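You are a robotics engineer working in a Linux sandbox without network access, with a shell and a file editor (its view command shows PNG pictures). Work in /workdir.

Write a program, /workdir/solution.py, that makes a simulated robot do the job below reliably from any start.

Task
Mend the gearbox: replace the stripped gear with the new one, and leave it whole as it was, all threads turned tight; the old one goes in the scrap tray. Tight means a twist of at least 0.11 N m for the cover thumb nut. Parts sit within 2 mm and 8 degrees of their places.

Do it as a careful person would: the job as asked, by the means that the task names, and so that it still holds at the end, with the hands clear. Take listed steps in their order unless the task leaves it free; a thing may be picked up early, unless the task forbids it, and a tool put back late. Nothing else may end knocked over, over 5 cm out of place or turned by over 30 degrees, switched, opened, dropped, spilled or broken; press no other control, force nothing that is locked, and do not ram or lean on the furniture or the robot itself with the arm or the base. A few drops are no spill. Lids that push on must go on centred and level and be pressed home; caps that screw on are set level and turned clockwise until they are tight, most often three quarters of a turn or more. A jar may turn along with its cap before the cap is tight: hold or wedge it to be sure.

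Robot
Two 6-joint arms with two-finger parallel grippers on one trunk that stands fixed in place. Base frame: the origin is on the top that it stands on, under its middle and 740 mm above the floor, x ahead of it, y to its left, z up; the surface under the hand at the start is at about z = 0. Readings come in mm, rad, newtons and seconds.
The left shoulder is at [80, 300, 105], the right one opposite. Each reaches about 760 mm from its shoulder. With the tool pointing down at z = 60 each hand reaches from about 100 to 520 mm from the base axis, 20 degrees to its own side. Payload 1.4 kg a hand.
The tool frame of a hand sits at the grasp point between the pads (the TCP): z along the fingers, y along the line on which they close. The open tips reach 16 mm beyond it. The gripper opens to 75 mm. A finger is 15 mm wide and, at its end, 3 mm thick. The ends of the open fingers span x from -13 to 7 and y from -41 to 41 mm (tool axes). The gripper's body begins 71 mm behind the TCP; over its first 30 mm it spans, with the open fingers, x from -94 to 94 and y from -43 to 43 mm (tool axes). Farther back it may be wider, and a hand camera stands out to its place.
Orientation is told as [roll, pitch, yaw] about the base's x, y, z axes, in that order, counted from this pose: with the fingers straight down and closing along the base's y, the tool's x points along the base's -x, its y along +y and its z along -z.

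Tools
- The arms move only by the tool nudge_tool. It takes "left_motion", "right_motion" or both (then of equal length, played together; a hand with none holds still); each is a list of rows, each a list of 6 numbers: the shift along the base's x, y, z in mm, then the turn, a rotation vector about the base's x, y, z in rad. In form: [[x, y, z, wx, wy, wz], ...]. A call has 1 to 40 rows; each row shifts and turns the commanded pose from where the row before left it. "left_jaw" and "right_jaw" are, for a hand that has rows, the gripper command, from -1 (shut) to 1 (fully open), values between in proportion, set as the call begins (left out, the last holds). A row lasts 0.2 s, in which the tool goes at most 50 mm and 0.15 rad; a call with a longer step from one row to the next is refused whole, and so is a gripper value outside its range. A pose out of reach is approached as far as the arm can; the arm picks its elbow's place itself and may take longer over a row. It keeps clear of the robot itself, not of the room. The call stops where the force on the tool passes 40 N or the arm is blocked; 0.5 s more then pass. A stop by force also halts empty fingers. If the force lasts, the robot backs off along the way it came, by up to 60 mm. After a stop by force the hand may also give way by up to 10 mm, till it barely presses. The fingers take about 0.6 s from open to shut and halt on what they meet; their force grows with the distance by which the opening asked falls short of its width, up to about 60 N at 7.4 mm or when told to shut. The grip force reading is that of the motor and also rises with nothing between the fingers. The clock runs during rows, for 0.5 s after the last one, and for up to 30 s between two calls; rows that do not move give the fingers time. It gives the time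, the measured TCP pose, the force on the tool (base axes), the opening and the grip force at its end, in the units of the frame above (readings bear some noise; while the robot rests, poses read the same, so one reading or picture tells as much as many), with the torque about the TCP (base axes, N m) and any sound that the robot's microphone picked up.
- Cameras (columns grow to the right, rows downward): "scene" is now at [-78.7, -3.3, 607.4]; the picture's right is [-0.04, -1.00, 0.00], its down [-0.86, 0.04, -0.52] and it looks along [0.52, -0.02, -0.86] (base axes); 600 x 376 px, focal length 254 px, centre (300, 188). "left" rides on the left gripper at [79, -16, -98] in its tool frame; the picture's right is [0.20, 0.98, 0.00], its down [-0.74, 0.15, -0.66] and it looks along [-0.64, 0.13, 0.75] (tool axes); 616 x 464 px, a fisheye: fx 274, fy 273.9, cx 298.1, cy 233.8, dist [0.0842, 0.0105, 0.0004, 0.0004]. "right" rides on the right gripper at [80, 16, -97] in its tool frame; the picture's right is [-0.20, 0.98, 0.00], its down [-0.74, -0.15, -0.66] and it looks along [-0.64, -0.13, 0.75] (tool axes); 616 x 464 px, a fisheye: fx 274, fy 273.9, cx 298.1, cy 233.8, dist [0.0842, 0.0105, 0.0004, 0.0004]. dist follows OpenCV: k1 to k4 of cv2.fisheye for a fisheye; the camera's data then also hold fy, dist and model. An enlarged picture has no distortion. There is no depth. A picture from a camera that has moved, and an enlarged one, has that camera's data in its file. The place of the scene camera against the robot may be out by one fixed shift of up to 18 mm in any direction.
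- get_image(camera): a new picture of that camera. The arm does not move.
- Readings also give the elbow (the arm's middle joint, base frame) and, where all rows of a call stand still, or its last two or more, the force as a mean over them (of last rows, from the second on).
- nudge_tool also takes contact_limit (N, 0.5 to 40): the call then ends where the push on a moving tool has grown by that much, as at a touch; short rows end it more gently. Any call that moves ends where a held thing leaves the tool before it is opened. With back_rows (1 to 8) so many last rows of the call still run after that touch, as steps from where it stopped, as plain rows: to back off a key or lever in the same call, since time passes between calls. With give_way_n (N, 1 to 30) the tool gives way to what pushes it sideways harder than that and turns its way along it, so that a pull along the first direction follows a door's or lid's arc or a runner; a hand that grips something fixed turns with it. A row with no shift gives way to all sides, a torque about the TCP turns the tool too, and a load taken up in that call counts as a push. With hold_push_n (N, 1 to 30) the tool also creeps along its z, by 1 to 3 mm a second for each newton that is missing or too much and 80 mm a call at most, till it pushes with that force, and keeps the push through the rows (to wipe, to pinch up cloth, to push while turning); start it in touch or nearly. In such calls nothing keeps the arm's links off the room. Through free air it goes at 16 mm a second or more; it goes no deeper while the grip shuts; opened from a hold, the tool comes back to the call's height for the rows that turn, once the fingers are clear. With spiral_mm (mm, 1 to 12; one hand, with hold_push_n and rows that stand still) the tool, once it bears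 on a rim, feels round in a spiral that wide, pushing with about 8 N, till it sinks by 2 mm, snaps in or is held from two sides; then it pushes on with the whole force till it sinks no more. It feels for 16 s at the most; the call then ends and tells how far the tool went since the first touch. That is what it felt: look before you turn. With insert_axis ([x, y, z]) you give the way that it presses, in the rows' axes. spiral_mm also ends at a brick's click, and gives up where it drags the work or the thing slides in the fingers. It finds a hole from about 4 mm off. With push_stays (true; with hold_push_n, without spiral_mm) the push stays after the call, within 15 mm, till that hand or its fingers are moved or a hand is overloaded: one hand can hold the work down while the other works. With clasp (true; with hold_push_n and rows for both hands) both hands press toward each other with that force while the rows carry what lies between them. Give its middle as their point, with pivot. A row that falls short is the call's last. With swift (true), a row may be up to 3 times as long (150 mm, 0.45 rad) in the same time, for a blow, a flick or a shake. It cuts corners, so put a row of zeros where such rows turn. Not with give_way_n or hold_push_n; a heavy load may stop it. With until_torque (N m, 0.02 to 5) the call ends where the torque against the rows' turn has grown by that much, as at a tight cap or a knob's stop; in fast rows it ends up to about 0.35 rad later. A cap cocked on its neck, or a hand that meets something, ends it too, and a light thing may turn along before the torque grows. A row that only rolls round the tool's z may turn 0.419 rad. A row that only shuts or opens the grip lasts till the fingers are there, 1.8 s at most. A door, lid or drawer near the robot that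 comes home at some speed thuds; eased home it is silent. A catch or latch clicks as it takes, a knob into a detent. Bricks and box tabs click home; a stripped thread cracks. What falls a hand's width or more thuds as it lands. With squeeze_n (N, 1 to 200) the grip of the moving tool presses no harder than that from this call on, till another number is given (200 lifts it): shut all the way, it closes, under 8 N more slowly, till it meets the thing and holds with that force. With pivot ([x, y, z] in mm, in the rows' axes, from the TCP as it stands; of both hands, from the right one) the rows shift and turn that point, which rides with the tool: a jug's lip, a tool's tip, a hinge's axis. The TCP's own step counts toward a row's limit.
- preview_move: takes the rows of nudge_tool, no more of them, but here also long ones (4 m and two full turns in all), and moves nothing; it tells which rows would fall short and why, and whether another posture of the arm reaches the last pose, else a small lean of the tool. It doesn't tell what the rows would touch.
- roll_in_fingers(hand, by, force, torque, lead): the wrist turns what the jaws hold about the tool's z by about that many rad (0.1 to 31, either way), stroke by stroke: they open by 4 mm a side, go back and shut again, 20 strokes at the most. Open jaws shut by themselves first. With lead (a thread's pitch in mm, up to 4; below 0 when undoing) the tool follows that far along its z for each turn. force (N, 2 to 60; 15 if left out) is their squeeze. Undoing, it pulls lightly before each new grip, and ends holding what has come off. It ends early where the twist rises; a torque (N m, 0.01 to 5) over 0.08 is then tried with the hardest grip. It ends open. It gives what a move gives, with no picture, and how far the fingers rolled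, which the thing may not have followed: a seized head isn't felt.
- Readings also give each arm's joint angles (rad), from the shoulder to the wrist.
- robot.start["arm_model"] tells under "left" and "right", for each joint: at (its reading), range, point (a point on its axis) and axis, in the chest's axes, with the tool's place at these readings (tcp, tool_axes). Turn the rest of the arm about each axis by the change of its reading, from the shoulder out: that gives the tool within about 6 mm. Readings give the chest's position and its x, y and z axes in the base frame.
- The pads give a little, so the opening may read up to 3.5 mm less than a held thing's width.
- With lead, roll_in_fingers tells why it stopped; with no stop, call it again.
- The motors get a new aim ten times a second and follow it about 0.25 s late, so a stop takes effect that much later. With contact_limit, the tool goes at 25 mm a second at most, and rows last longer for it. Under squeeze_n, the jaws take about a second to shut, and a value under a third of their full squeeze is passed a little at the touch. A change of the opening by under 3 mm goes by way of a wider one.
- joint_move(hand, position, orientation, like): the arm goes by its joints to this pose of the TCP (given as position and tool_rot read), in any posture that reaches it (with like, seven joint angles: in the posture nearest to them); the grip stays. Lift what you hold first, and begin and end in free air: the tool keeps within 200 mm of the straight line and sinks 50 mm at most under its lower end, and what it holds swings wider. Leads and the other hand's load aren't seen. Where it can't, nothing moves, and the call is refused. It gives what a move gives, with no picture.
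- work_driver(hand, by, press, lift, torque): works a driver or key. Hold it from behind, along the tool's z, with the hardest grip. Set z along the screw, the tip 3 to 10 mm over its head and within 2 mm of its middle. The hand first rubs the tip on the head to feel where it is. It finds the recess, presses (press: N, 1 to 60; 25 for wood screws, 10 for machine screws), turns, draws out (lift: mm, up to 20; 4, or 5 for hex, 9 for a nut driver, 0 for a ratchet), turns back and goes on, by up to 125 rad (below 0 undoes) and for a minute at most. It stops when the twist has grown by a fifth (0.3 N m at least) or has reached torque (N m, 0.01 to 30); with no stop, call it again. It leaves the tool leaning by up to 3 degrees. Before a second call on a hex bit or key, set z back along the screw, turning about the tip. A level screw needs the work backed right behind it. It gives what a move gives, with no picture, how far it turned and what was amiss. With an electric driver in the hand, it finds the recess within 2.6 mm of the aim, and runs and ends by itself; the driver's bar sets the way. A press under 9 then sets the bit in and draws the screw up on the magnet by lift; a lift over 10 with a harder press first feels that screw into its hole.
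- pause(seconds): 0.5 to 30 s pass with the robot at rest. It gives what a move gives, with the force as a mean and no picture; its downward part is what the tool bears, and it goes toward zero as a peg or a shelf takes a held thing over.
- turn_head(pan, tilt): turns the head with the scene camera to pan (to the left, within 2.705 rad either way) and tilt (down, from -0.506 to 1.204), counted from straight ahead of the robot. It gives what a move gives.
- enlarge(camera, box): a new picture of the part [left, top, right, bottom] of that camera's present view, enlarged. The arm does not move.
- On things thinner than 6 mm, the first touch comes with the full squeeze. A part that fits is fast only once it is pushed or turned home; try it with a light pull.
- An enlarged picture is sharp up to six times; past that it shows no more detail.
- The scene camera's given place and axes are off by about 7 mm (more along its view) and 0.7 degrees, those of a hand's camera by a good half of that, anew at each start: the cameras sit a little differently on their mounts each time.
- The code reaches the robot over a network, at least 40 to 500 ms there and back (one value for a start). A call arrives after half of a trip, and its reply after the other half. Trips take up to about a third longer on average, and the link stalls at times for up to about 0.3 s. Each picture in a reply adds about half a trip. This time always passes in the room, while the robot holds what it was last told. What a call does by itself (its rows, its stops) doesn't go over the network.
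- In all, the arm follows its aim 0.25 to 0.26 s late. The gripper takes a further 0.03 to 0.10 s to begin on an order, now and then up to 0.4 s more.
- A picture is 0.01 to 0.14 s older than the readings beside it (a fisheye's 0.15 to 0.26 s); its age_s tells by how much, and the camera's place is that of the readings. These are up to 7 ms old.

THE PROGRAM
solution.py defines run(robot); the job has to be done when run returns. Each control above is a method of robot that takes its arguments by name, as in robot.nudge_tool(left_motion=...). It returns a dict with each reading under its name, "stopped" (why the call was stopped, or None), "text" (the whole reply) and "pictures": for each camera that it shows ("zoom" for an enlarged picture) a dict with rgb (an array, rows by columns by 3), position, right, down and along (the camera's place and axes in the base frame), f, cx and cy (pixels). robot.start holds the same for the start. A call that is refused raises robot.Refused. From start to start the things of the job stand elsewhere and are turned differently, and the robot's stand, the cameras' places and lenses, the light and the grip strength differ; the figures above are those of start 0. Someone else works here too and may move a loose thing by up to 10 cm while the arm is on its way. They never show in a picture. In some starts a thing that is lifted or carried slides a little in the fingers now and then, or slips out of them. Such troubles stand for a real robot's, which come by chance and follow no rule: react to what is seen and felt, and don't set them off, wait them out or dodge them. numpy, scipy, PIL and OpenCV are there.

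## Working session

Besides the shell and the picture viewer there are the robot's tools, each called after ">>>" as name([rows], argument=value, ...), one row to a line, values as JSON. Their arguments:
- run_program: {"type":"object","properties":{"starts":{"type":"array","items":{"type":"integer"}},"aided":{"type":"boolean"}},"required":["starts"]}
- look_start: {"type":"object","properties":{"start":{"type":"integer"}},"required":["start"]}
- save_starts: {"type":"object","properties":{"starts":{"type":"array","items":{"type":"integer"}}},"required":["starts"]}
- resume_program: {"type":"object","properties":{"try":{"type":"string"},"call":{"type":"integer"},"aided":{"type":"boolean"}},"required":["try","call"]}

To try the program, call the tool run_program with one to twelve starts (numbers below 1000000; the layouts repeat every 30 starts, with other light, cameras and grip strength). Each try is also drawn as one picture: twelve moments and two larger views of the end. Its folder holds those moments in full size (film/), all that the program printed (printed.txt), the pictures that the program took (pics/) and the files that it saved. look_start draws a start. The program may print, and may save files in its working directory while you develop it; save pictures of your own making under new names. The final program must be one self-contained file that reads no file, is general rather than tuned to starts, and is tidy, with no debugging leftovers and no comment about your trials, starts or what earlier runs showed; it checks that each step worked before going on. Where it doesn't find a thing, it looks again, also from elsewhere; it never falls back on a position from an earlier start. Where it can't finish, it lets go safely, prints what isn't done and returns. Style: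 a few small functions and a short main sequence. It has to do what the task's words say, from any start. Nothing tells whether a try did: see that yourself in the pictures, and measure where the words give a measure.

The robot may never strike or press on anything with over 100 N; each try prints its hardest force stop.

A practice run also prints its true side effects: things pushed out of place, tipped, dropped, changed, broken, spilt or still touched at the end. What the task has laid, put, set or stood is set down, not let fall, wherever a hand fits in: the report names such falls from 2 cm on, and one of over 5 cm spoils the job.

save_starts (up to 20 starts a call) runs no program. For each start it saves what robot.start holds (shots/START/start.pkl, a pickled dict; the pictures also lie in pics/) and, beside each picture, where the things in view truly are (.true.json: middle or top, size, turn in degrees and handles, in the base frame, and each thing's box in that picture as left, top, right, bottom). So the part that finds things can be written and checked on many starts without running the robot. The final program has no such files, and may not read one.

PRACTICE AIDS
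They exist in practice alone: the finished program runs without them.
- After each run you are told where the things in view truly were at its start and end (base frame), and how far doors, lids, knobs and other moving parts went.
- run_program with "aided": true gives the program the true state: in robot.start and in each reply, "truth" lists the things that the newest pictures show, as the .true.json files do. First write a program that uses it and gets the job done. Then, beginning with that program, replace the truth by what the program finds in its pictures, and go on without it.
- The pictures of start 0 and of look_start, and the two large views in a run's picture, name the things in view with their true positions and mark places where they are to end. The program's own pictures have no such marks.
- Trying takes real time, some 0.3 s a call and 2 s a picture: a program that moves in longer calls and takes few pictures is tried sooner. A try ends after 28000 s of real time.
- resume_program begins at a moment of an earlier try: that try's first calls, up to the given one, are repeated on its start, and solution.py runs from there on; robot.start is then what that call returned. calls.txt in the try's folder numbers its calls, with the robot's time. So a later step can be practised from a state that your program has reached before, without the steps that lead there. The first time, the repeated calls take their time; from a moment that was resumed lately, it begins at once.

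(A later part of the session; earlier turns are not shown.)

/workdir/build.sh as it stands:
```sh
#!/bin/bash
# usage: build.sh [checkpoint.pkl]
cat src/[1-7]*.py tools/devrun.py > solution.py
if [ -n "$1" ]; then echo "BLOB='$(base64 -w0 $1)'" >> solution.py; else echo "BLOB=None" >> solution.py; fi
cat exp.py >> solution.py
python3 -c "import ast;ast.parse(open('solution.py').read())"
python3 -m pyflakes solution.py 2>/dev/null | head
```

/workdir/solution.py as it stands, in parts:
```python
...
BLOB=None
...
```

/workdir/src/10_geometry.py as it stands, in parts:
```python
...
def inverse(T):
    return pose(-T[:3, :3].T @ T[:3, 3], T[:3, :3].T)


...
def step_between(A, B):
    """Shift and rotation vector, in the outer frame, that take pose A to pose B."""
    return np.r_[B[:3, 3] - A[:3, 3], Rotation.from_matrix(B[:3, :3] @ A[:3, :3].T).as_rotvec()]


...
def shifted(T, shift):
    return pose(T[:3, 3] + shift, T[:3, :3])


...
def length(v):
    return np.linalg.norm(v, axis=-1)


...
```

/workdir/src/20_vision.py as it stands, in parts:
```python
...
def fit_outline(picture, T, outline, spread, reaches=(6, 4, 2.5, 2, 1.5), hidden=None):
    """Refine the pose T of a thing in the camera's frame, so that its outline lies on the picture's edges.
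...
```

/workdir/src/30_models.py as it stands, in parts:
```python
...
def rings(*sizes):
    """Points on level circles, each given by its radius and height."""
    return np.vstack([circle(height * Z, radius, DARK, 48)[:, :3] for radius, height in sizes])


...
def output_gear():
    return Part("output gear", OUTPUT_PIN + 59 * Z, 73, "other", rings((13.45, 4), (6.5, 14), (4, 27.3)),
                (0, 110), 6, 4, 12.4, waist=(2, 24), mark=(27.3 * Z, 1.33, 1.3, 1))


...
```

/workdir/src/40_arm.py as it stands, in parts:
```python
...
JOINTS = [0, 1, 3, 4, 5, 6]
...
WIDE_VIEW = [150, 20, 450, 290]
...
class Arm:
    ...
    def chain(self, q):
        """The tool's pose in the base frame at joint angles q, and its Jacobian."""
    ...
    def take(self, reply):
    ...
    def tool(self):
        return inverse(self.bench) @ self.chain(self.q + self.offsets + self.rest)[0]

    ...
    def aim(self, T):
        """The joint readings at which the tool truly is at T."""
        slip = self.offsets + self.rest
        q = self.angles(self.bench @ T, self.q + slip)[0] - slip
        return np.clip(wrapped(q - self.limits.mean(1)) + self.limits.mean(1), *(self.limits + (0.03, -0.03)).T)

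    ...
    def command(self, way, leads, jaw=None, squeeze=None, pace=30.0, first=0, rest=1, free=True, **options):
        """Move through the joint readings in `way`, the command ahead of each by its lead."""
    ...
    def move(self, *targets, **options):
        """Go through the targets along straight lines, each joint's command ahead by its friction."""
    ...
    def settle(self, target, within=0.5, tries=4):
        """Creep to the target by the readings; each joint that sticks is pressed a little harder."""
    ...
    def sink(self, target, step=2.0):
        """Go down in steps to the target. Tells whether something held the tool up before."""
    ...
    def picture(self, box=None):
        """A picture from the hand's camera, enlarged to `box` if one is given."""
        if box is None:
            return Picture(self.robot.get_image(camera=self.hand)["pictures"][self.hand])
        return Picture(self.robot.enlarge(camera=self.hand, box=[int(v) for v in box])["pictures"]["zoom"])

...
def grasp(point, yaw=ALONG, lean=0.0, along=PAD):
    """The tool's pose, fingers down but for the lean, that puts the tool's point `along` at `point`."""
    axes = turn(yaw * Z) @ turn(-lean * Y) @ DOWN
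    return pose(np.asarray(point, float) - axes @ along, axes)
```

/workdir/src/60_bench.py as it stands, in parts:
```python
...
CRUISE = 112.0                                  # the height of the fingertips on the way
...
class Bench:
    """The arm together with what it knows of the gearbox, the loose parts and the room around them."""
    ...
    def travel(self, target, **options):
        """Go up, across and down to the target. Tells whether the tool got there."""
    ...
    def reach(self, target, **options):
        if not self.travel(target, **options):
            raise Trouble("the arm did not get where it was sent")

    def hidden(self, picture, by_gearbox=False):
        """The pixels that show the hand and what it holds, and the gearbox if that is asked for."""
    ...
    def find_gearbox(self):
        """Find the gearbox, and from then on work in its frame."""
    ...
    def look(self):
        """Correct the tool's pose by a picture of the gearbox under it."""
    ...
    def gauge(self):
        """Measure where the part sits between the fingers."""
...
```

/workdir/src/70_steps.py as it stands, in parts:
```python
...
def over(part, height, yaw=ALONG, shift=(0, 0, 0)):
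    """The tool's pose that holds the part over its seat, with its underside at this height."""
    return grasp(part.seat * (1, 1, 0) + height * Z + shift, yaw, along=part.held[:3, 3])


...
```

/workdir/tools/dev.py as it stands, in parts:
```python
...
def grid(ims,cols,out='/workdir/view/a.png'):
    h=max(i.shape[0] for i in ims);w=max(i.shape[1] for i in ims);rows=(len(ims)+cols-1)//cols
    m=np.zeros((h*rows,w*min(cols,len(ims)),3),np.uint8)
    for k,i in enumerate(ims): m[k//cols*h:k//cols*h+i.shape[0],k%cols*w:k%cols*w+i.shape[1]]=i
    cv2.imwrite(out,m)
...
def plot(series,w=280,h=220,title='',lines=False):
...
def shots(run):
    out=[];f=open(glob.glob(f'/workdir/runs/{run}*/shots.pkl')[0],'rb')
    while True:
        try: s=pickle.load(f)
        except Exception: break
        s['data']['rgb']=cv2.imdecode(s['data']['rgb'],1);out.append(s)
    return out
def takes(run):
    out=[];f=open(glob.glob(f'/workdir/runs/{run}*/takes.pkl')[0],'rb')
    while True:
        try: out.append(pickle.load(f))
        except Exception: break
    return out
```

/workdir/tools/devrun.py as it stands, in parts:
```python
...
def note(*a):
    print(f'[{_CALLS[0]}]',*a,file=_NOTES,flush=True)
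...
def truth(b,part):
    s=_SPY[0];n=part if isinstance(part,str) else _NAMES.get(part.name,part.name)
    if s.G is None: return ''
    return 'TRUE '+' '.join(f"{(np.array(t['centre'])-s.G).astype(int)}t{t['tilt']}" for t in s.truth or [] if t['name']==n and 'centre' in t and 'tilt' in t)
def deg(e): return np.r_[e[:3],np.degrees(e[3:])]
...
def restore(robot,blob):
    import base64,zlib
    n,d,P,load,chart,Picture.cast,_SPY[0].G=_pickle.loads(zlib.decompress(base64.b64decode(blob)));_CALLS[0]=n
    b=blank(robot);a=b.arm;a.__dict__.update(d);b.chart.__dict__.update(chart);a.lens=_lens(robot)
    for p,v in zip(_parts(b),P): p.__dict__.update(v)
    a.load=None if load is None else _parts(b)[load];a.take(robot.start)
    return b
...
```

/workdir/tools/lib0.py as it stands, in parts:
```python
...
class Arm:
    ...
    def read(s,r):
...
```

```bash
cd /workdir; cat > tools/t.py <<'E'
import sys;sys.path.insert(0,'/workdir/tools')
from dev import *
lo,hi=int(sys.argv[2]),int(sys.argv[3]);last=None
np.set_printoptions(formatter={'float':lambda v:f'{v:5.2f}'})
for t in takes(sys.argv[1]):
    if lo<=t['call']<=hi and last:
        print(t['call'],f"{t['t']-last['t']:.1f}s",t['tool'][:3,3],'dq',np.degrees(t['q']-last['q'])[:5],'miss',np.degrees(t['goal']-t['q'])[:5],'lead',np.degrees(t['lead'])[:5]);st=t['stick']
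    last=t
print(np.degrees(st))
E
python3 tools/t.py 018_start0 22 28;python3 tools/t.py 018_start0 205 222;python3 tools/t.py 018_start21 243 263; python3 - <<'E'
import sys;sys.path.insert(0,'/workdir/tools')
from dev import *
S=shots('018_start21');print([(i,s['call']) for i,s in enumerate(S) if s['call']>200])
E
```

```text
22 2.8s [ 0.30 -42.11 103.52] dq [ 0.33  0.09  3.36 -3.44  0.11] miss [-0.26 -0.05  0.11 -0.03 -0.22] lead [ 0.13  0.50  0.56 -0.43  0.07]
23 5.6s [-1.13 -39.02 102.59] dq [16.01 -0.04 -0.16  0.05 -1.23] miss [ 0.02 -0.29  0.17  0.04  0.76] lead [ 0.16 -0.85  0.68 -0.38  0.47]
24 1.3s [-1.64 -39.82 102.68] dq [-0.08  0.75 -0.89  1.18 -0.02] miss [ 0.05 -0.84 -0.59  0.40  0.02] lead [ 0.08 -0.29 -1.10  0.82  0.31]
25 5.2s [ 0.00 -42.70 104.04] dq [-16.17 -0.83  1.13 -1.19  0.97] miss [-0.02  0.06 -0.03  0.01  0.07] lead [-0.14 -0.55  0.51 -0.42  0.29]
26 5.6s [-0.35 -40.01 103.80] dq [16.05  0.32 -0.79  0.54 -0.88] miss [ 0.22 -0.54  0.65 -0.42  0.70] lead [ 0.36 -1.09  1.17 -0.84  0.41]
27 1.3s [-0.47 -42.11 104.12] dq [-0.29  0.47 -0.61  0.88  0.02] miss [ 0.27 -0.56 -0.88  0.70 -0.02] lead [ 0.13 -0.01 -1.40  1.12  0.27]
28 5.1s [-0.39 -43.10 103.64] dq [-15.77 -0.81  1.50 -1.39  0.92] miss [-0.01  0.08 -0.20  0.04  0.02] lead [-0.14 -0.55  0.51 -0.42  0.29]
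[ 0.14  0.55  0.51  0.42  0.29  0.46]
205 2.0s [-19.99 130.84 43.54] dq [-0.13 -0.92 -3.69  4.60 -0.00] miss [ 0.05 -0.27 -0.24  0.51  0.00] lead [ 0.18 -0.89 -0.69  0.58  0.21]
206 3.9s [-0.89  1.57 97.02] dq [-16.96 -11.21  4.87  6.71  0.34] miss [-0.42 -0.26 -0.12  0.14 -0.28] lead [-0.17 -0.73  0.56 -0.24  0.19]
209 3.7s [ 0.11  0.60 94.17] dq [-0.56  0.42  0.09 -0.25 -0.06] miss [-0.13 -0.44  0.08 -0.01 -0.23] lead [-0.23  0.52  0.60 -0.38 -0.06]
210 1.2s [-0.18 -0.79 93.89] dq [-0.28 -0.08  0.16  0.07 -0.27] miss [ 0.16 -0.36 -0.08 -0.08  0.04] lead [-0.10 -0.77  0.54 -0.08 -0.16]
211 1.0s [-0.00 -0.17 95.58] dq [ 0.11 -0.29 -0.02 -0.11  0.13] miss [ 0.05 -0.07 -0.06  0.03 -0.08] lead [ 0.17 -0.91 -0.48 -0.25  0.09]
212 1.1s [ 0.37  1.06 97.58] dq [ 0.06 -0.16 -0.30  0.11 -0.15] miss [-0.00  0.09  0.24 -0.07  0.07] lead [ 0.17 -0.79 -0.46 -0.07 -0.07]
213 1.0s [ 0.18  1.15 96.97] dq [ 0.11 -0.03  0.19 -0.18  0.16] miss [-0.11  0.11  0.05  0.11 -0.09] lead [-0.11  0.64  0.45 -0.29  0.04]
216 3.8s [-0.42 -0.26 94.95] dq [ 0.12  0.09  0.39 -0.12 -0.01] miss [ 0.06  0.04  0.13 -0.30  0.01] lead [ 0.21  0.73  0.59 -0.55  0.14]
217 1.0s [-0.32  0.04 94.65] dq [-0.01 -0.01  0.06 -0.12 -0.09] miss [ 0.07  0.05  0.07 -0.17  0.10] lead [ 0.25  0.76  0.63 -0.61  0.10]
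218 1.1s [ 0.32  0.10 91.66] dq [-0.02  0.53  0.01 -0.13  0.04] miss [ 0.09 -0.49  0.07 -0.04  0.06] lead [ 0.33  0.52  0.65 -0.56  0.15]
219 1.0s [-0.27  1.29 91.34] dq [ 0.21 -0.12  0.21 -0.30  0.02] miss [-0.12 -0.37 -0.15  0.26  0.04] lead [ 0.25 -0.83  0.60 -0.33  0.18]
220 1.1s [-0.04 -0.13 96.45] dq [-0.21 -0.85 -0.06  0.26  0.02] miss [ 0.08  0.49 -0.09 -0.00  0.02] lead [-0.12 -0.58 -0.48  0.33  0.18]
221 1.2s [-0.04 -0.23 96.36] dq [-0.05  0.07 -0.07  0.09 -0.07] miss [ 0.13  0.42  0.02 -0.13  0.09] lead [-0.05 -0.26 -0.11  0.02  0.23]
222 1.3s [ 0.09  0.63 94.05] dq [ 0.11  0.06  0.43 -0.62  0.03] miss [ 0.03  0.40  0.10 -0.06  0.06] lead [-0.13  0.22  0.63 -0.41  0.20]
[ 0.18  0.71  0.53  0.35  0.14  0.22]
245 2.7s [ 1.53 -18.65 102.52] dq [ 0.17  0.50 -0.54 -0.48  0.08] miss [-0.01  0.11  0.06  0.22 -0.04] lead [ 0.14  0.83 -0.40 -0.32  0.19]
246 0.7s [ 0.96 -18.66 101.17] dq [-0.11  0.21  0.04  0.06 -0.27] miss [ 0.10 -0.11  0.02  0.15  0.22] lead [ 0.10  0.74  0.33  0.38 -0.24]
247 0.8s [ 0.04 -19.16 101.84] dq [ 0.07 -0.07 -0.03  0.30  0.16] miss [ 0.02 -0.04  0.05 -0.15  0.06] lead [ 0.14 -0.62  0.05  0.33  0.26]
248 0.8s [ 1.04 -19.36 101.87] dq [-0.11  0.07 -0.09 -0.10 -0.00] miss [ 0.13 -0.10  0.14 -0.05  0.06] lead [ 0.13 -0.72  0.44 -0.31  0.30]
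249 0.7s [ 1.04 -19.36 101.97] dq [ 0.00 -0.00 -0.02  0.02  0.00] miss [ 0.13 -0.10  0.16 -0.07  0.06] lead [ 0.21 -0.80  0.55 -0.37  0.38]
252 2.6s [ 1.03 -19.18 101.53] dq [-0.10 -0.10  0.13 -0.14  0.04] miss [ 0.11 -0.03  0.44 -0.31  0.05] lead [-0.04 -0.80  0.75 -0.57  0.32]
253 0.8s [ 1.23 -17.94 100.14] dq [ 0.22  0.01  0.29 -0.38 -0.02] miss [-0.11 -0.04  0.15  0.07  0.07] lead [ 0.06 -0.04  0.77 -0.46  0.37]
254 0.8s [-0.56 -19.47 99.96] dq [-0.13 -0.01  0.10  0.38  0.04] miss [ 0.02 -0.03  0.05 -0.30  0.03] lead [-0.11 -0.61  0.73  0.11  0.37]
255 0.8s [-0.26 -18.76 99.66] dq [ 0.11  0.11 -0.05 -0.05  0.00] miss [-0.09 -0.13  0.11 -0.25  0.03] lead [-0.09 -0.13  0.74 -0.46  0.03]
256 0.8s [-0.26 -18.96 99.76] dq [-0.03 -0.02 -0.00  0.02  0.00] miss [-0.05 -0.11  0.11 -0.27  0.03] lead [-0.14 -0.70  0.75 -0.69  0.03]
257 1.0s [ 0.05 -19.26 99.50] dq [-0.08 -0.19  0.26 -0.32 -0.01] miss [ 0.03  0.13  0.36 -0.52  0.03] lead [-0.05  0.32  0.85 -0.89  0.03]
258 0.9s [-0.05 -19.17 99.29] dq [-0.01  0.10 -0.07  0.07 -0.05] miss [ 0.04  0.09  0.94 -1.15  0.08] lead [-0.03  0.87  1.43 -1.52  0.08]
261 5.4s [ 1.77 -19.16 100.83] dq [-0.02 -0.10 -0.04 -0.44  0.25] miss [-0.00  0.25  0.74 -0.48 -0.27] lead [ 0.13 -0.53  1.23 -0.85 -0.54]
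262 1.0s [ 1.07 -19.26 100.62] dq [ 0.03 -0.14  0.21 -0.07 -0.00] miss [-0.04  0.34  0.12  0.04 -0.27] lead [ 0.09 -0.44  0.61  0.42 -0.54]
263 1.1s [ 1.36 -19.36 100.41] dq [ 0.07  0.15 -0.08  0.03  0.21] miss [-0.11  0.26  0.70 -0.55 -0.47] lead [ 0.02  0.29  1.19 -0.92 -0.74]
[ 0.13  0.78  0.49  0.37  0.30  0.31]
[(31, 203), (32, 204), (33, 209), (34, 210), (35, 227), (36, 229), (37, 243), (38, 244), (39, 250), (40, 251), (41, 259), (42, 260), (43, 264), (44, 265), (45, 269), (46, 270), (47, 274), (48, 275), (49, 279), (50, 280), (51, 284), (52, 285)]
```

```bash
cd /workdir; cat > tools/t2.py <<'E'
import sys;sys.path.insert(0,'/workdir/tools')
from dev import *
ims=[]
for run,wins in [('018_start0',[(206,229)]),('018_start21',[(202,222),(242,256)]),('018_start27',[(225,247),(265,272)])]:
  T=takes(run)
  for lo,hi in wins:
    W=[t for t in T if lo<=t['call']<=hi];raw=np.zeros(6);R=[];D=[]
    for a,b in zip(W,W[1:]):
        raw=raw+b['goal']+b['wanted']-a['q']-a['lead']-(b['q']-a['q']);R.append(np.degrees(raw));D.append(np.degrees(b['q']-a['q']))
    R=np.array(R);D=np.array(D)
    for j in range(5): ims.append(plot([(R[:,j],np.clip(D[:,j],-.6,.6))],260,190,f'{run[4:]} j{j}'))
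grid(ims,5)
E
python3 tools/t2.py
```

```text
(no output)
```

View /workdir/view/a.png

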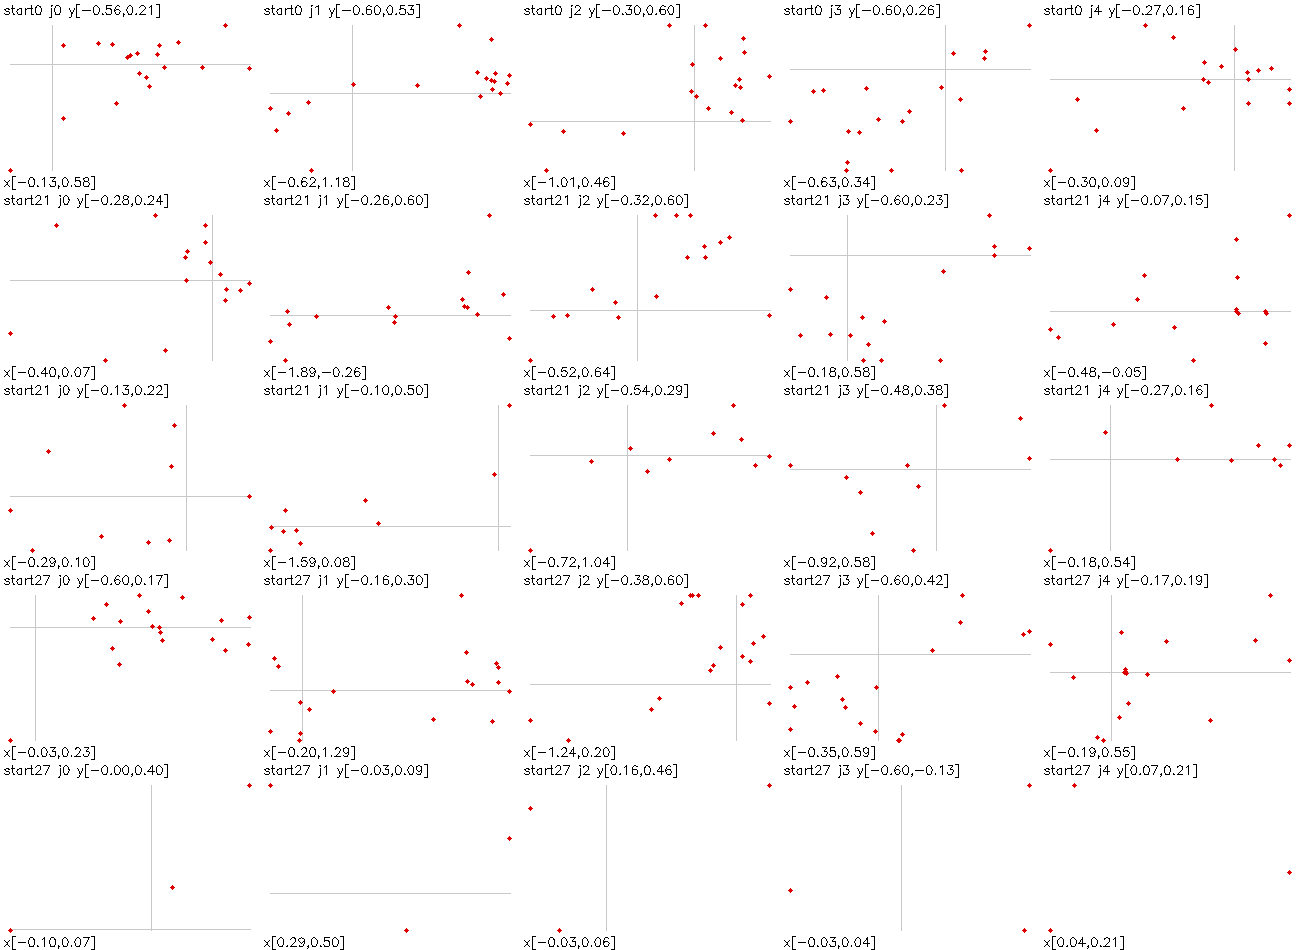

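```bash
cd /workdir; cp exp.py tools/exp_full.py; cat > exp.py <<'E'
@guarded
def run(robot):
    b=Bench(robot);a=b.arm;b.find_gearbox()
    b.travel(grasp((0,0,CRUISE)));b.look();log=[];rng=np.random.default_rng(0)
    for i in range(40):
        row=np.zeros(6)
        if i<12: row[:3]=[0,.3,0]
        elif i<24: row[:3]=[0,-.5,0]
        elif i<28: pass
        else: row[:3]=[0,0,-.6]
        a.take(robot.nudge_tool(right_motion=[row.tolist()]));r=a.reply
        p=a.picture(WIDE_VIEW)
        T,sh=fit_outline(p,inverse(a.eye),gearbox_outline,[3,3,3,.015,.015,.015],(10,6,4,2.5,2,1.5),b.hidden(p))
        pos=np.array(r['right_position']);J=a.chain(np.array(r['right_joint angles'])[JOINTS])[0]
        vis=(a.bench@inverse(a.camera@T))[:3,3]
        cur=np.r_[pos,J[:3,3],p.read[:3,3],vis];log.append(cur)
        note(cur-np.repeat([1],12)*log[0],np.array(r['right_tool_rot'])*1000)
E
./build.sh
```

```text
(no output)
```

>>> run_program(starts=[0], aided=true)

```text
start 0: the program crashed; ended at 86 s after 90 calls; force stops 0; side effects: none; picture: runs/019_start0/film.png
truly, at the start (base frame, mm): new gear middle [318.0, 23.0, 7.0], turned -5.0 degrees; steel output gear middle [337.0, -128.0, 73.0], turned -90.0 degrees; gear cover middle [337.0, -108.0, 64.0], turned -90.0 degrees; cover thumb nut middle [337.0, -66.0, 87.0], turned -90.0 degrees; cover thumb nut middle [337.0, -150.0, 87.0], turned -90.0 degrees; scrap tray top [404.0, -248.0, 4.0], turned -12.0 degrees; yellow signal plug middle [415.0, 289.0, 5.0], turned -90.0 degrees; white signal plug middle [415.0, 335.0, 5.0], turned -90.0 degrees; yellow signal plug middle [415.0, 245.0, 5.0], turned -90.0 degrees; scrap tray middle [404.0, -248.0, 11.0], turned -12.0 degrees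; white signal plug middle [415.0, 379.0, 5.0], turned -90.0 degrees; yellow signal lead middle [314.0, 267.0, 2.0]; white signal lead middle [314.0, 357.0, 2.0]; red signal plug middle [415.0, 425.0, 5.0], turned -90.0 degrees; servo leaflet middle [610.0, -220.0, 133.0], turned -91.0 degrees; spare gear block middle [397.0, 52.0, 12.0], turned -90.0 degrees
truly, at the end (base frame, mm): new gear middle [318.0, 23.0, 7.0], turned -5.0 degrees; steel output gear middle [337.0, -128.0, 73.0], turned -90.0 degrees; gear cover middle [337.0, -108.0, 64.0], turned -90.0 degrees; cover thumb nut middle [337.0, -66.0, 87.0], turned -90.0 degrees; cover thumb nut middle [337.0, -150.0, 87.0], turned -90.0 degrees; scrap tray top [404.0, -248.0, 4.0], turned -12.0 degrees; white signal lead middle [314.0, 357.0, 2.0]; yellow signal lead middle [314.0, 267.0, 2.0]; scrap tray middle [404.0, -248.0, 11.0], turned -12.0 degrees; white signal plug middle [415.0, 335.0, 5.0], turned -90.0 degrees; spare gear block middle [397.0, 52.0, 12.0], turned -90.0 degrees; white signal plug middle [415.0, 379.0, 5.0], turned -90.0 degrees; yellow signal plug middle [415.0, 289.0, 5.0], turned -90.0 degrees; red signal plug middle [415.0, 425.0, 5.0], turned -90.0 degrees; yellow signal plug middle [415.0, 245.0, 5.0], turned -90.0 degrees; servo leaflet middle [610.0, -220.0, 133.0], turned -91.0 degrees
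Traceback (most recent call last):
  File "solution.py", line 1287, in run
    note('END t',_SPY[0].last['time_s'],'real',_time.strftime('%H:%M:%S'))
                 ~~~~~~~~~~~~^^^^^^^^^^
KeyError: 'time_s'
```

```bash
cd /workdir; tail -42 runs/019_start0/notes.txt
```

```text
[8] lock [ 336.66 -198.5 ] 0.78 [-0.02 -0.03]
[10] look 0.8 [ 0.92 -2.5  -0.85 -0.5   0.21 -0.13]
[12] [0. 0. 0. 0. 0. 0. 0. 0. 0. 0. 0. 0.] [  10.   -4. 1574.]
[14] [-0.1   0.   -0.1   0.    0.    0.    0.    0.   -0.1  -0.07  0.04 -0.05] [  10.   -4. 1574.]
[16] [-0.1   0.1  -0.1   0.    0.    0.   -0.1   0.1  -0.1  -0.12  0.11 -0.14] [  12.   -4. 1576.]
[18] [-0.2   0.   -0.2   0.    0.    0.   -0.1   0.   -0.1  -0.16  0.17 -0.15] [  12.   -4. 1576.]
[20] [-0.2   0.1  -0.2  -0.38  0.55  0.   -0.1   0.1  -0.1  -0.19  0.22 -0.16] [  12.   -4. 1576.]
[22] [-0.4   0.3  -0.2  -0.47  0.55  0.   -0.3   0.4  -0.1  -0.37  0.41 -0.14] [  12.   -4. 1574.]
[24] [-0.4   0.4  -0.2  -0.47  0.55  0.   -0.3   0.4  -0.2  -0.39  0.49 -0.14] [  12.   -4. 1574.]
[26] [-0.5   0.5  -0.2  -0.47  0.55  0.   -0.4   0.5  -0.2  -0.41  0.58 -0.15] [  12.   -4. 1574.]
[28] [-0.4   0.7  -0.1  -0.85  1.11  0.   -0.7   0.9  -0.4  -0.54  0.77 -0.2 ] [  12.   -4. 1574.]
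[30] [-0.6   0.7   0.   -0.68  1.25  0.22 -0.8   1.   -0.3  -0.6   0.89 -0.22] [  12.   -4. 1574.]
[32] [-0.4   1.   -1.1  -0.81  1.14 -0.69  0.    1.1  -0.6  -0.42  1.19 -1.  ] [  14.   -2. 1576.]
[34] [-0.3   1.1  -1.1  -0.9   1.14 -0.69  0.    1.2  -0.6  -0.41  1.32 -0.95] [  14.   -2. 1576.]
[36] [-0.3   1.2  -1.   -0.56  1.43 -0.25  0.    1.3  -0.6  -0.39  1.45 -0.92] [  14.   -2. 1576.]
[38] [-0.3   1.4  -1.   -0.56  1.43 -0.25  0.    1.4  -0.6  -0.37  1.56 -0.9 ] [  14.   -2. 1576.]
[40] [-0.5   1.5  -1.   -0.76  2.14 -0.28  0.    1.5  -0.6  -0.42  1.71 -0.89] [  12.   -4. 1576.]
[42] [-0.4   1.3  -1.   -0.37  1.58 -0.28  0.    1.4  -0.6  -0.45  1.76 -0.89] [  12.   -4. 1576.]
[44] [-0.3   1.3  -1.   -0.37  1.58 -0.28  0.    1.3  -0.6  -0.5   1.77 -0.93] [  12.   -4. 1574.]
[46] [-0.4   1.3  -1.1  -0.37  1.58 -0.28  0.    1.3  -0.7  -0.56  1.79 -0.95] [  12.   -4. 1574.]
[48] [-0.4   1.   -1.1  -0.71  1.3  -0.72  0.1   0.9  -0.8  -0.72  1.68 -1.18] [  14.   -3. 1574.]
[50] [-0.5   0.9  -1.2  -0.71  1.3  -0.72  0.    0.9  -0.9  -0.76  1.66 -1.27] [  14.   -2. 1574.]
[52] [-0.2   0.3  -1.4  -0.33  0.74 -0.72  0.    0.6  -1.4  -0.81  1.62 -1.28] [  14.   -2. 1573.]
[54] [-0.2   0.3  -1.4  -0.33  0.74 -0.72  0.    0.6  -1.4  -0.83  1.6  -1.33] [  14.   -2. 1573.]
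[56] [-0.3  -0.3  -1.9  -0.38 -0.24 -1.38 -0.2   0.1  -1.8  -1.31  1.19 -1.92] [  16.    0. 1573.]
[58] [-0.2  -0.7  -2.   -0.38 -0.24 -1.38  0.   -0.2  -1.6  -1.32  1.12 -1.95] [  17.   -1. 1571.]
[60] [-0.2  -0.7  -2.   -0.38 -0.24 -1.38  0.   -0.2  -1.6  -1.34  1.05 -1.99] [  16.   -1. 1571.]
[62] [-0.2  -0.7  -2.   -0.19 -0.52 -1.38  0.   -0.3  -1.7  -1.36  1.   -2.02] [  17.   -1. 1571.]
[64] [-0.2  -0.8  -2.1  -0.53 -0.81 -1.83  0.   -0.3  -1.7  -1.36  0.91 -2.03] [  17.   -1. 1571.]
[66] [-0.3  -0.8  -2.   -0.53 -0.81 -1.83  0.   -0.4  -1.7  -1.37  0.87 -2.08] [  17.   -1. 1571.]
[68] [-0.3  -0.6  -2.2  -0.16 -0.5  -1.89  0.   -0.3  -1.9  -1.31  0.88 -2.15] [  16.   -1. 1571.]
[70] [-0.3  -0.7  -2.2  -0.16 -0.5  -1.89  0.   -0.3  -1.9  -1.33  0.8  -2.21] [  17.   -1. 1571.]
[72] [-1.1  -0.9  -3.6  -0.85 -0.64 -3.05 -0.5  -0.1  -3.   -1.92  0.32 -3.48] [  19.    2. 1573.]
[74] [-0.7  -1.3  -4.2  -1.17 -0.91 -4.   -0.4  -0.4  -3.9  -2.05  0.21 -4.3 ] [  19.    2. 1571.]
[76] [-0.9  -1.4  -5.2  -1.34 -1.48 -4.57 -0.7  -0.6  -4.9  -2.14  0.12 -5.29] [  19.    2. 1571.]
[78] [-0.8  -0.7  -5.7  -0.66 -0.41 -5.35 -0.5  -0.1  -5.4  -1.67  0.52 -5.61] [  17.    0. 1570.]
[80] [-0.6  -0.9  -5.9  -0.78 -0.58 -4.95 -0.1  -0.3  -5.3  -1.63  0.53 -5.84] [  17.    0. 1570.]
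[82] [-0.6  -0.9  -7.2  -0.72 -0.96 -6.43 -0.2  -0.3  -6.8  -1.69  0.48 -7.17] [  17.    2. 1570.]
[84] [-0.6  -1.   -7.5  -0.53 -0.8  -6.71 -0.2  -0.4  -7.1  -1.73  0.42 -7.51] [  19.    2. 1571.]
[86] [-0.7  -1.   -7.6  -0.53 -0.8  -6.71 -0.2  -0.4  -7.2  -1.8   0.33 -7.5 ] [  19.    2. 1571.]
[88] [-0.8  -1.1  -8.1  -0.88 -1.1  -7.15 -0.4  -0.6  -7.5  -1.86  0.25 -8.04] [  19.    2. 1571.]
[90] [ -1.7   -0.7   -9.9   -1.84  -0.52  -9.35  -0.7   -0.5   -9.3   -2.2    0.   -10.  ] [  21.    4. 1573.]
```

```bash
cd /workdir; sed -i "s/_SPY\[0\].last\['time_s'\]/_SPY[0].last.get('time_s')/" tools/devrun.py
python3 - <<'E'
s=open('src/30_models.py').read()
s=s.replace('''OUTPUT_PIN + 59 * Z, 73, "other", rings((13.45, 4), (6.5, 14), (4, 27.3)),
                (0, 110), 6, 4, 12.4, waist=(2, 24)''','''OUTPUT_PIN + 59 * Z, 74.3, "other", rings((13.45, 6), (6.5, 14), (4, 27.3)),
                (0, 118), 7.5, 6, 12.4, waist=(3, 24)''')
open('src/30_models.py','w').write(s)
E
cat > exp.py <<'E'
def servo(b,T,n=5):
    a=b.arm
    for i in range(n):
        a.settle(T,0,1);b.look();e=step_between(T,a.tool);note('  err',deg(e))
        if length(e[:2])<.4 and abs(e[2])<1.2: break
@guarded
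def run(robot):
    b=restore(robot,BLOB);a=b.arm;p=b.output;p.held=shifted(p.held,1.8*Z);note(a.gap,truth(b,p))
    b.reach(over(p,p.entry+7));b.look();b.gauge()
    rep=lambda tag:note(tag,(a.tool@p.held)[:3,3]-p.seat,'F',a.force)
    a.move(over(p,p.entry+3));b.look();servo(b,over(p,p.entry+3));b.gauge()
    a.sink(over(p,p.entry-7));rep('direct');b.look();b.gauge()
    for mode in ('wrist','cart'):
        a.move(over(p,p.entry+4),free=False,pace=3);b.look()
        off=np.array([0,4.5,0]);a.move(over(p,p.entry+3,shift=off));servo(b,over(p,p.entry+3,shift=off),2)
        a.sink(over(p,p.entry-7,shift=off));rep('landed');b.look();rep('seen')
        q0=a.q.copy();J=a.chain(q0)[1];sl=J[2];T0=a.tool
        lead=-sl*2/(sl@sl)+np.array([0,1,1,0,0,0])*-np.sign(sl)*a.stick
        a.command([q0],[lead],free=False);rep('pressed')
        for d in [(2,0),(4,0),(6,0),(4,0),(2,0),(0,0),(-2,0),(-4,0),(-6,0),(-3,0),(0,0),(0,2),(0,4),(0,6),(0,3),(0,0),(0,-2),(0,-4),(0,-6),(0,-8)]:
            if mode=='wrist':
                dq=np.zeros(6);dq[3:5]=np.linalg.solve(J[:2,3:5],d)
            else: dq=a.aim(shifted(T0,(*d,0)))-q0
            a.command([q0+dq],[lead],free=False,rest=0);rep(f'{mode} {d}')
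        b.look();b.gauge()
E
./build.sh runs/018_start21/cp241.pkl
```

```text
(no output)
```

>>> resume_program(try="018_start21", call=241, aided=true)

```text
start 21: the program ran to its end; ended at 556 s after 93 calls; force stops 0; side effects: winch output is still touched; picture: runs/020_start21/film.png
truly, at the start (base frame, mm): new gear middle [251.0, -220.0, 7.0], turned 30.0 degrees; steel output gear middle [337.0, -228.0, 73.0], turned -90.0 degrees; gear cover middle [337.0, -208.0, 64.0], turned -90.0 degrees; cover thumb nut middle [337.0, -166.0, 87.0], turned -90.0 degrees; cover thumb nut middle [337.0, -250.0, 87.0], turned -90.0 degrees; scrap tray top [280.0, -356.0, 4.0], turned -39.0 degrees; white signal plug middle [415.0, 279.0, 5.0], turned -90.0 degrees; red signal plug middle [415.0, 325.0, 5.0], turned -90.0 degrees; white signal plug middle [415.0, 235.0, 5.0], turned -90.0 degrees; white signal lead middle [314.0, 257.0, 2.0]; yellow signal plug middle [415.0, 189.0, 5.0], turned -90.0 degrees; scrap tray middle [280.0, -356.0, 11.0], turned -39.0 degrees; yellow signal plug middle [415.0, 145.0, 5.0], turned -90.0 degrees; yellow signal lead middle [314.0, 167.0, 2.0]; servo leaflet middle [590.0, -117.0, 133.0], turned -95.0 degrees; wiring chart middle [646.0, 392.0, 133.0], turned -90.0 degrees
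truly, at the end (base frame, mm): black first gear middle [337.0, -191.0, 57.0], turned -90.0 degrees; new gear middle [337.0, -209.0, 62.0], turned 30.0 degrees; steel output gear middle [338.0, -224.0, 88.0], turned -87.0 degrees; gear cover middle [281.0, -62.0, 17.0], turned -89.0 degrees; cover thumb nut middle [238.0, -273.0, 7.0], turned -97.0 degrees; cover thumb nut middle [262.0, -169.0, 7.0], turned -94.0 degrees; stripped gear middle [281.0, -355.0, 11.0], turned -72.0 degrees; scrap tray top [281.0, -356.0, 4.0], turned -39.0 degrees; scrap tray middle [281.0, -356.0, 11.0], turned -39.0 degrees; white signal lead middle [314.0, 257.0, 2.0]; spare gear block middle [397.0, -48.0, 12.0], turned -90.0 degrees; red signal plug middle [415.0, 325.0, 5.0], turned -90.0 degrees; white signal plug middle [415.0, 279.0, 5.0], turned -90.0 degrees; white signal plug middle [415.0, 235.0, 5.0], turned -90.0 degrees; yellow signal lead middle [314.0, 167.0, 2.0]; servo leaflet middle [590.0, -117.0, 133.0], turned -95.0 degrees
```

```bash
cd /workdir; cut -c1-170 runs/020_start21/notes.txt
```

```text
[241] 12.2 TRUE [79 -8 38]t0
[243] look 0.68 [-1.05 -0.52  0.62  0.06 -0.09  0.32]
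[244] gauge [-0.34 -0.11 26.11] by [-0.76 -0.11  0.    0.    0.    0.  ] 0.97 at [ -2.15 -19.84  81.65] TRUE [ -2 -20  95]t0
[246] look 0.68 [ 0.06  1.8  -0.24 -0.02 -0.05  0.17]
[248] look 0.66 [-0.19 -0.24  0.21 -0.11  0.13 -0.04]
[248]   err [ 0.09  0.85 -0.74 -0.02 -0.01  0.1 ]
[250] look 0.68 [ 0.23  0.14 -0.43  0.04 -0.09 -0.03]
[250]   err [-0.09  0.68 -0.39 -0.03  0.02  0.07]
[252] look 0.69 [-0.23 -0.01 -0.   -0.05  0.05 -0.03]
[252]   err [ 0.3  -0.46 -0.06  0.03 -0.05 -0.07]
[254] look 0.7 [ 0.21 -0.56  0.11  0.12 -0.01 -0.03]
[254]   err [ 0.3  -0.5   0.03  0.03 -0.06 -0.1 ]
[256] look 0.76 [ 0.39 -0.66  0.45 -0.03  0.18 -0.13]
[256]   err [ 0.38 -0.54  0.48 -0.    0.12 -0.  ]
[257] gauge [-0.34 -0.11 26.11] by [0. 0. 0. 0. 0. 0.] 0.97 at [  0.32 -20.55  77.78] TRUE [  0 -20  91]t0
[263] direct [ 0.44 -0.11  7.59] F [-1.3 -0.8  1.3]
[264] look 0.67 [-0.46 -0.26 -0.22  0.05 -0.04 -0.07]
[265] gauge [-0.34 -0.11 26.11] by [0. 0. 0. 0. 0. 0.] 0.97 at [ -0.   -20.35  66.37] TRUE [  0 -20  80]t0
[267] look 0.68 [ 0.67  0.24 -0.43 -0.02 -0.09 -0.03]
[270] look 0.7 [-0.44 -0.08  0.16 -0.11  0.09  0.15]
[270]   err [ 0.12 -0.13  1.07 -0.03 -0.02  0.17]
[275] landed [-0.03  5.15 14.36] F [ 1.3 -0.5  5.1]
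[276] look 0.65 [-0.58  0.14  0.74  0.09  0.    0.22]
[276] seen [-0.61  5.33 15.1 ] F [ 1.3 -0.5  5.1]
[277] pressed [-1.12  4.98 15.07] F [-3.5 -1.   1.7]
[278] wrist (2, 0) [-1.02  5.38 15.07] F [-2.5 -2.   1.2]
[279] wrist (4, 0) [-0.56  5.1  15.09] F [-1.8 -0.2  3.6]
[280] wrist (6, 0) [-0.32  4.97 15.3 ] F [-1.   0.3  4.4]
[281] wrist (4, 0) [-0.47  4.77 15.29] F [-3.6 -1.1  1.2]
[282] wrist (2, 0) [-0.88  5.36 15.28] F [-3.6 -2.3  1.4]
[283] wrist (0, 0) [-0.92  5.08 15.27] F [-0.9 -0.1  2.5]
[284] wrist (-2, 0) [-1.36  5.39 15.36] F [-0.3 -0.8  2.8]
[285] wrist (-4, 0) [-1.81  5.18 15.44] F [0.5 0.4 2.7]
[286] wrist (-6, 0) [-2.11  5.39 15.24] F [0.5 0.2 2.2]
[287] wrist (-3, 0) [-1.45  5.16 15.15] F [-0.1 -0.1  2.7]
[288] wrist (0, 0) [-0.94  4.77 15.16] F [-2.1 -0.8  1.2]
[289] wrist (0, 2) [-1.14  5.33 15.07] F [-2.6 -0.8  2.1]
[290] wrist (0, 4) [-1.04  5.43 14.97] F [-1.4 -0.2  2. ]
[291] wrist (0, 6) [-1.19  5.78 14.96] F [-2.4 -1.1  1.8]
[292] wrist (0, 3) [-0.97  5.43 15.06] F [1.8 0.9 3.6]
[293] wrist (0, 0) [-1.17  4.75 15.15] F [-5.4 -1.8 -0.8]
[294] wrist (0, -2) [-1.17  4.09 15.25] F [-4.2 -0.5  0.6]
[295] wrist (0, -4) [-1.03  3.49 15.25] F [-1.7 -0.7  1.1]
[296] wrist (0, -6) [ 0.42  0.75 15.47] F [-2.1  0.6  1.3]
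[297] wrist (0, -8) [-0.56 -1.43 14.68] F [-2.7 -0.6  0.2]
[298] look 0.7 [ 0.84  1.17 -0.39  0.18 -0.28 -0.15]
[299] gauge [-0.34 -0.   26.11] by [-0.    0.11 -0.    0.    0.    0.  ] 0.96 at [  0.29 -20.18  73.29] TRUE [  0 -20  87]t2
[301] look 0.66 [-0.34  0.01 -0.27 -0.22  0.1   0.19]
[304] look 0.69 [-0.27 -1.6  -0.    0.06  0.15 -0.37]
[304]   err [-0.12 -1.46  0.05  0.04  0.07 -0.35]
[306] look 0.68 [ 0.22  0.35  0.04  0.02 -0.04 -0.11]
[306]   err [-0.11 -0.49  0.19  0.05  0.03 -0.17]
[310] landed [ 0.81  4.97 14.62] F [0.1 0.6 5.3]
[311] look 0.67 [-0.34  0.24  0.14  0.01 -0.09  0.16]
[311] seen [ 0.52  5.21 14.76] F [0.1 0.6 5.3]
[312] pressed [ 0.11  5.73 14.85] F [ 1.3 -0.9  3.8]
[313] cart (2, 0) [ 0.31  5.32 14.86] F [-3.  -0.8  2.3]
[314] cart (4, 0) [ 0.52  4.88 14.76] F [-2.2 -0.3  2.3]
[315] cart (6, 0) [ 0.94  4.63 14.72] F [-3.7 -1.2  2.5]
[316] cart (4, 0) [ 0.78  5.04 14.72] F [1.3 0.8 5.2]
[317] cart (2, 0) [ 0.58  5.04 14.72] F [1.3 0.6 3.8]
[318] cart (0, 0) [ 0.48  5.04 14.72] F [2.5 2.6 5.7]
[319] cart (-2, 0) [ 0.37  5.71 14.63] F [4.7 0.5 4.4]
[320] cart (-4, 0) [ 0.07  5.69 14.65] F [4.8 1.7 5.3]
[321] cart (-6, 0) [-0.3   5.83 14.6 ] F [4.9 1.2 4.4]
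[322] cart (-3, 0) [-0.34  5.78 14.59] F [ 0.9 -0.9  2.3]
[323] cart (0, 0) [-0.13  5.16 14.69] F [-2.9 -1.4  1.2]
[324] cart (0, 2) [-0.19  5.77 14.58] F [-4.6 -2.   1.8]
[325] cart (0, 4) [-0.15  6.11 14.55] F [-1.9 -3.   0.8]
[326] cart (0, 6) [-0.2   6.29 14.63] F [-2.2 -3.1  1.2]
[327] cart (0, 3) [-0.09  5.47 14.53] F [-5.9 -2.   0.6]
[328] cart (0, 0) [ 0.07  4.65 14.72] F [-1.4  0.6  1.9]
[329] cart (0, -2) [ 0.18  4.35 14.63] F [-0.7  3.   4.3]
[330] cart (0, -4) [ 0.55  4.16 14.74] F [1.6 3.2 5.4]
[331] cart (0, -6) [ 0.98  2.61 14.86] F [2.1 2.9 5. ]
[332] cart (0, -8) [ 1.14  2.36 14.89] F [2.  3.9 6.3]
[333] look 0.69 [-0.03  1.34 -0.1  -0.47 -0.11  0.21]
[334] gauge [-0.45 -0.11 26.11] by [-0.11 -0.11  0.    0.    0.    0.  ] 0.97 at [  1.26 -16.4   73.78] TRUE [  1 -16  88]t0
[334] END t None real 18:20:51
```

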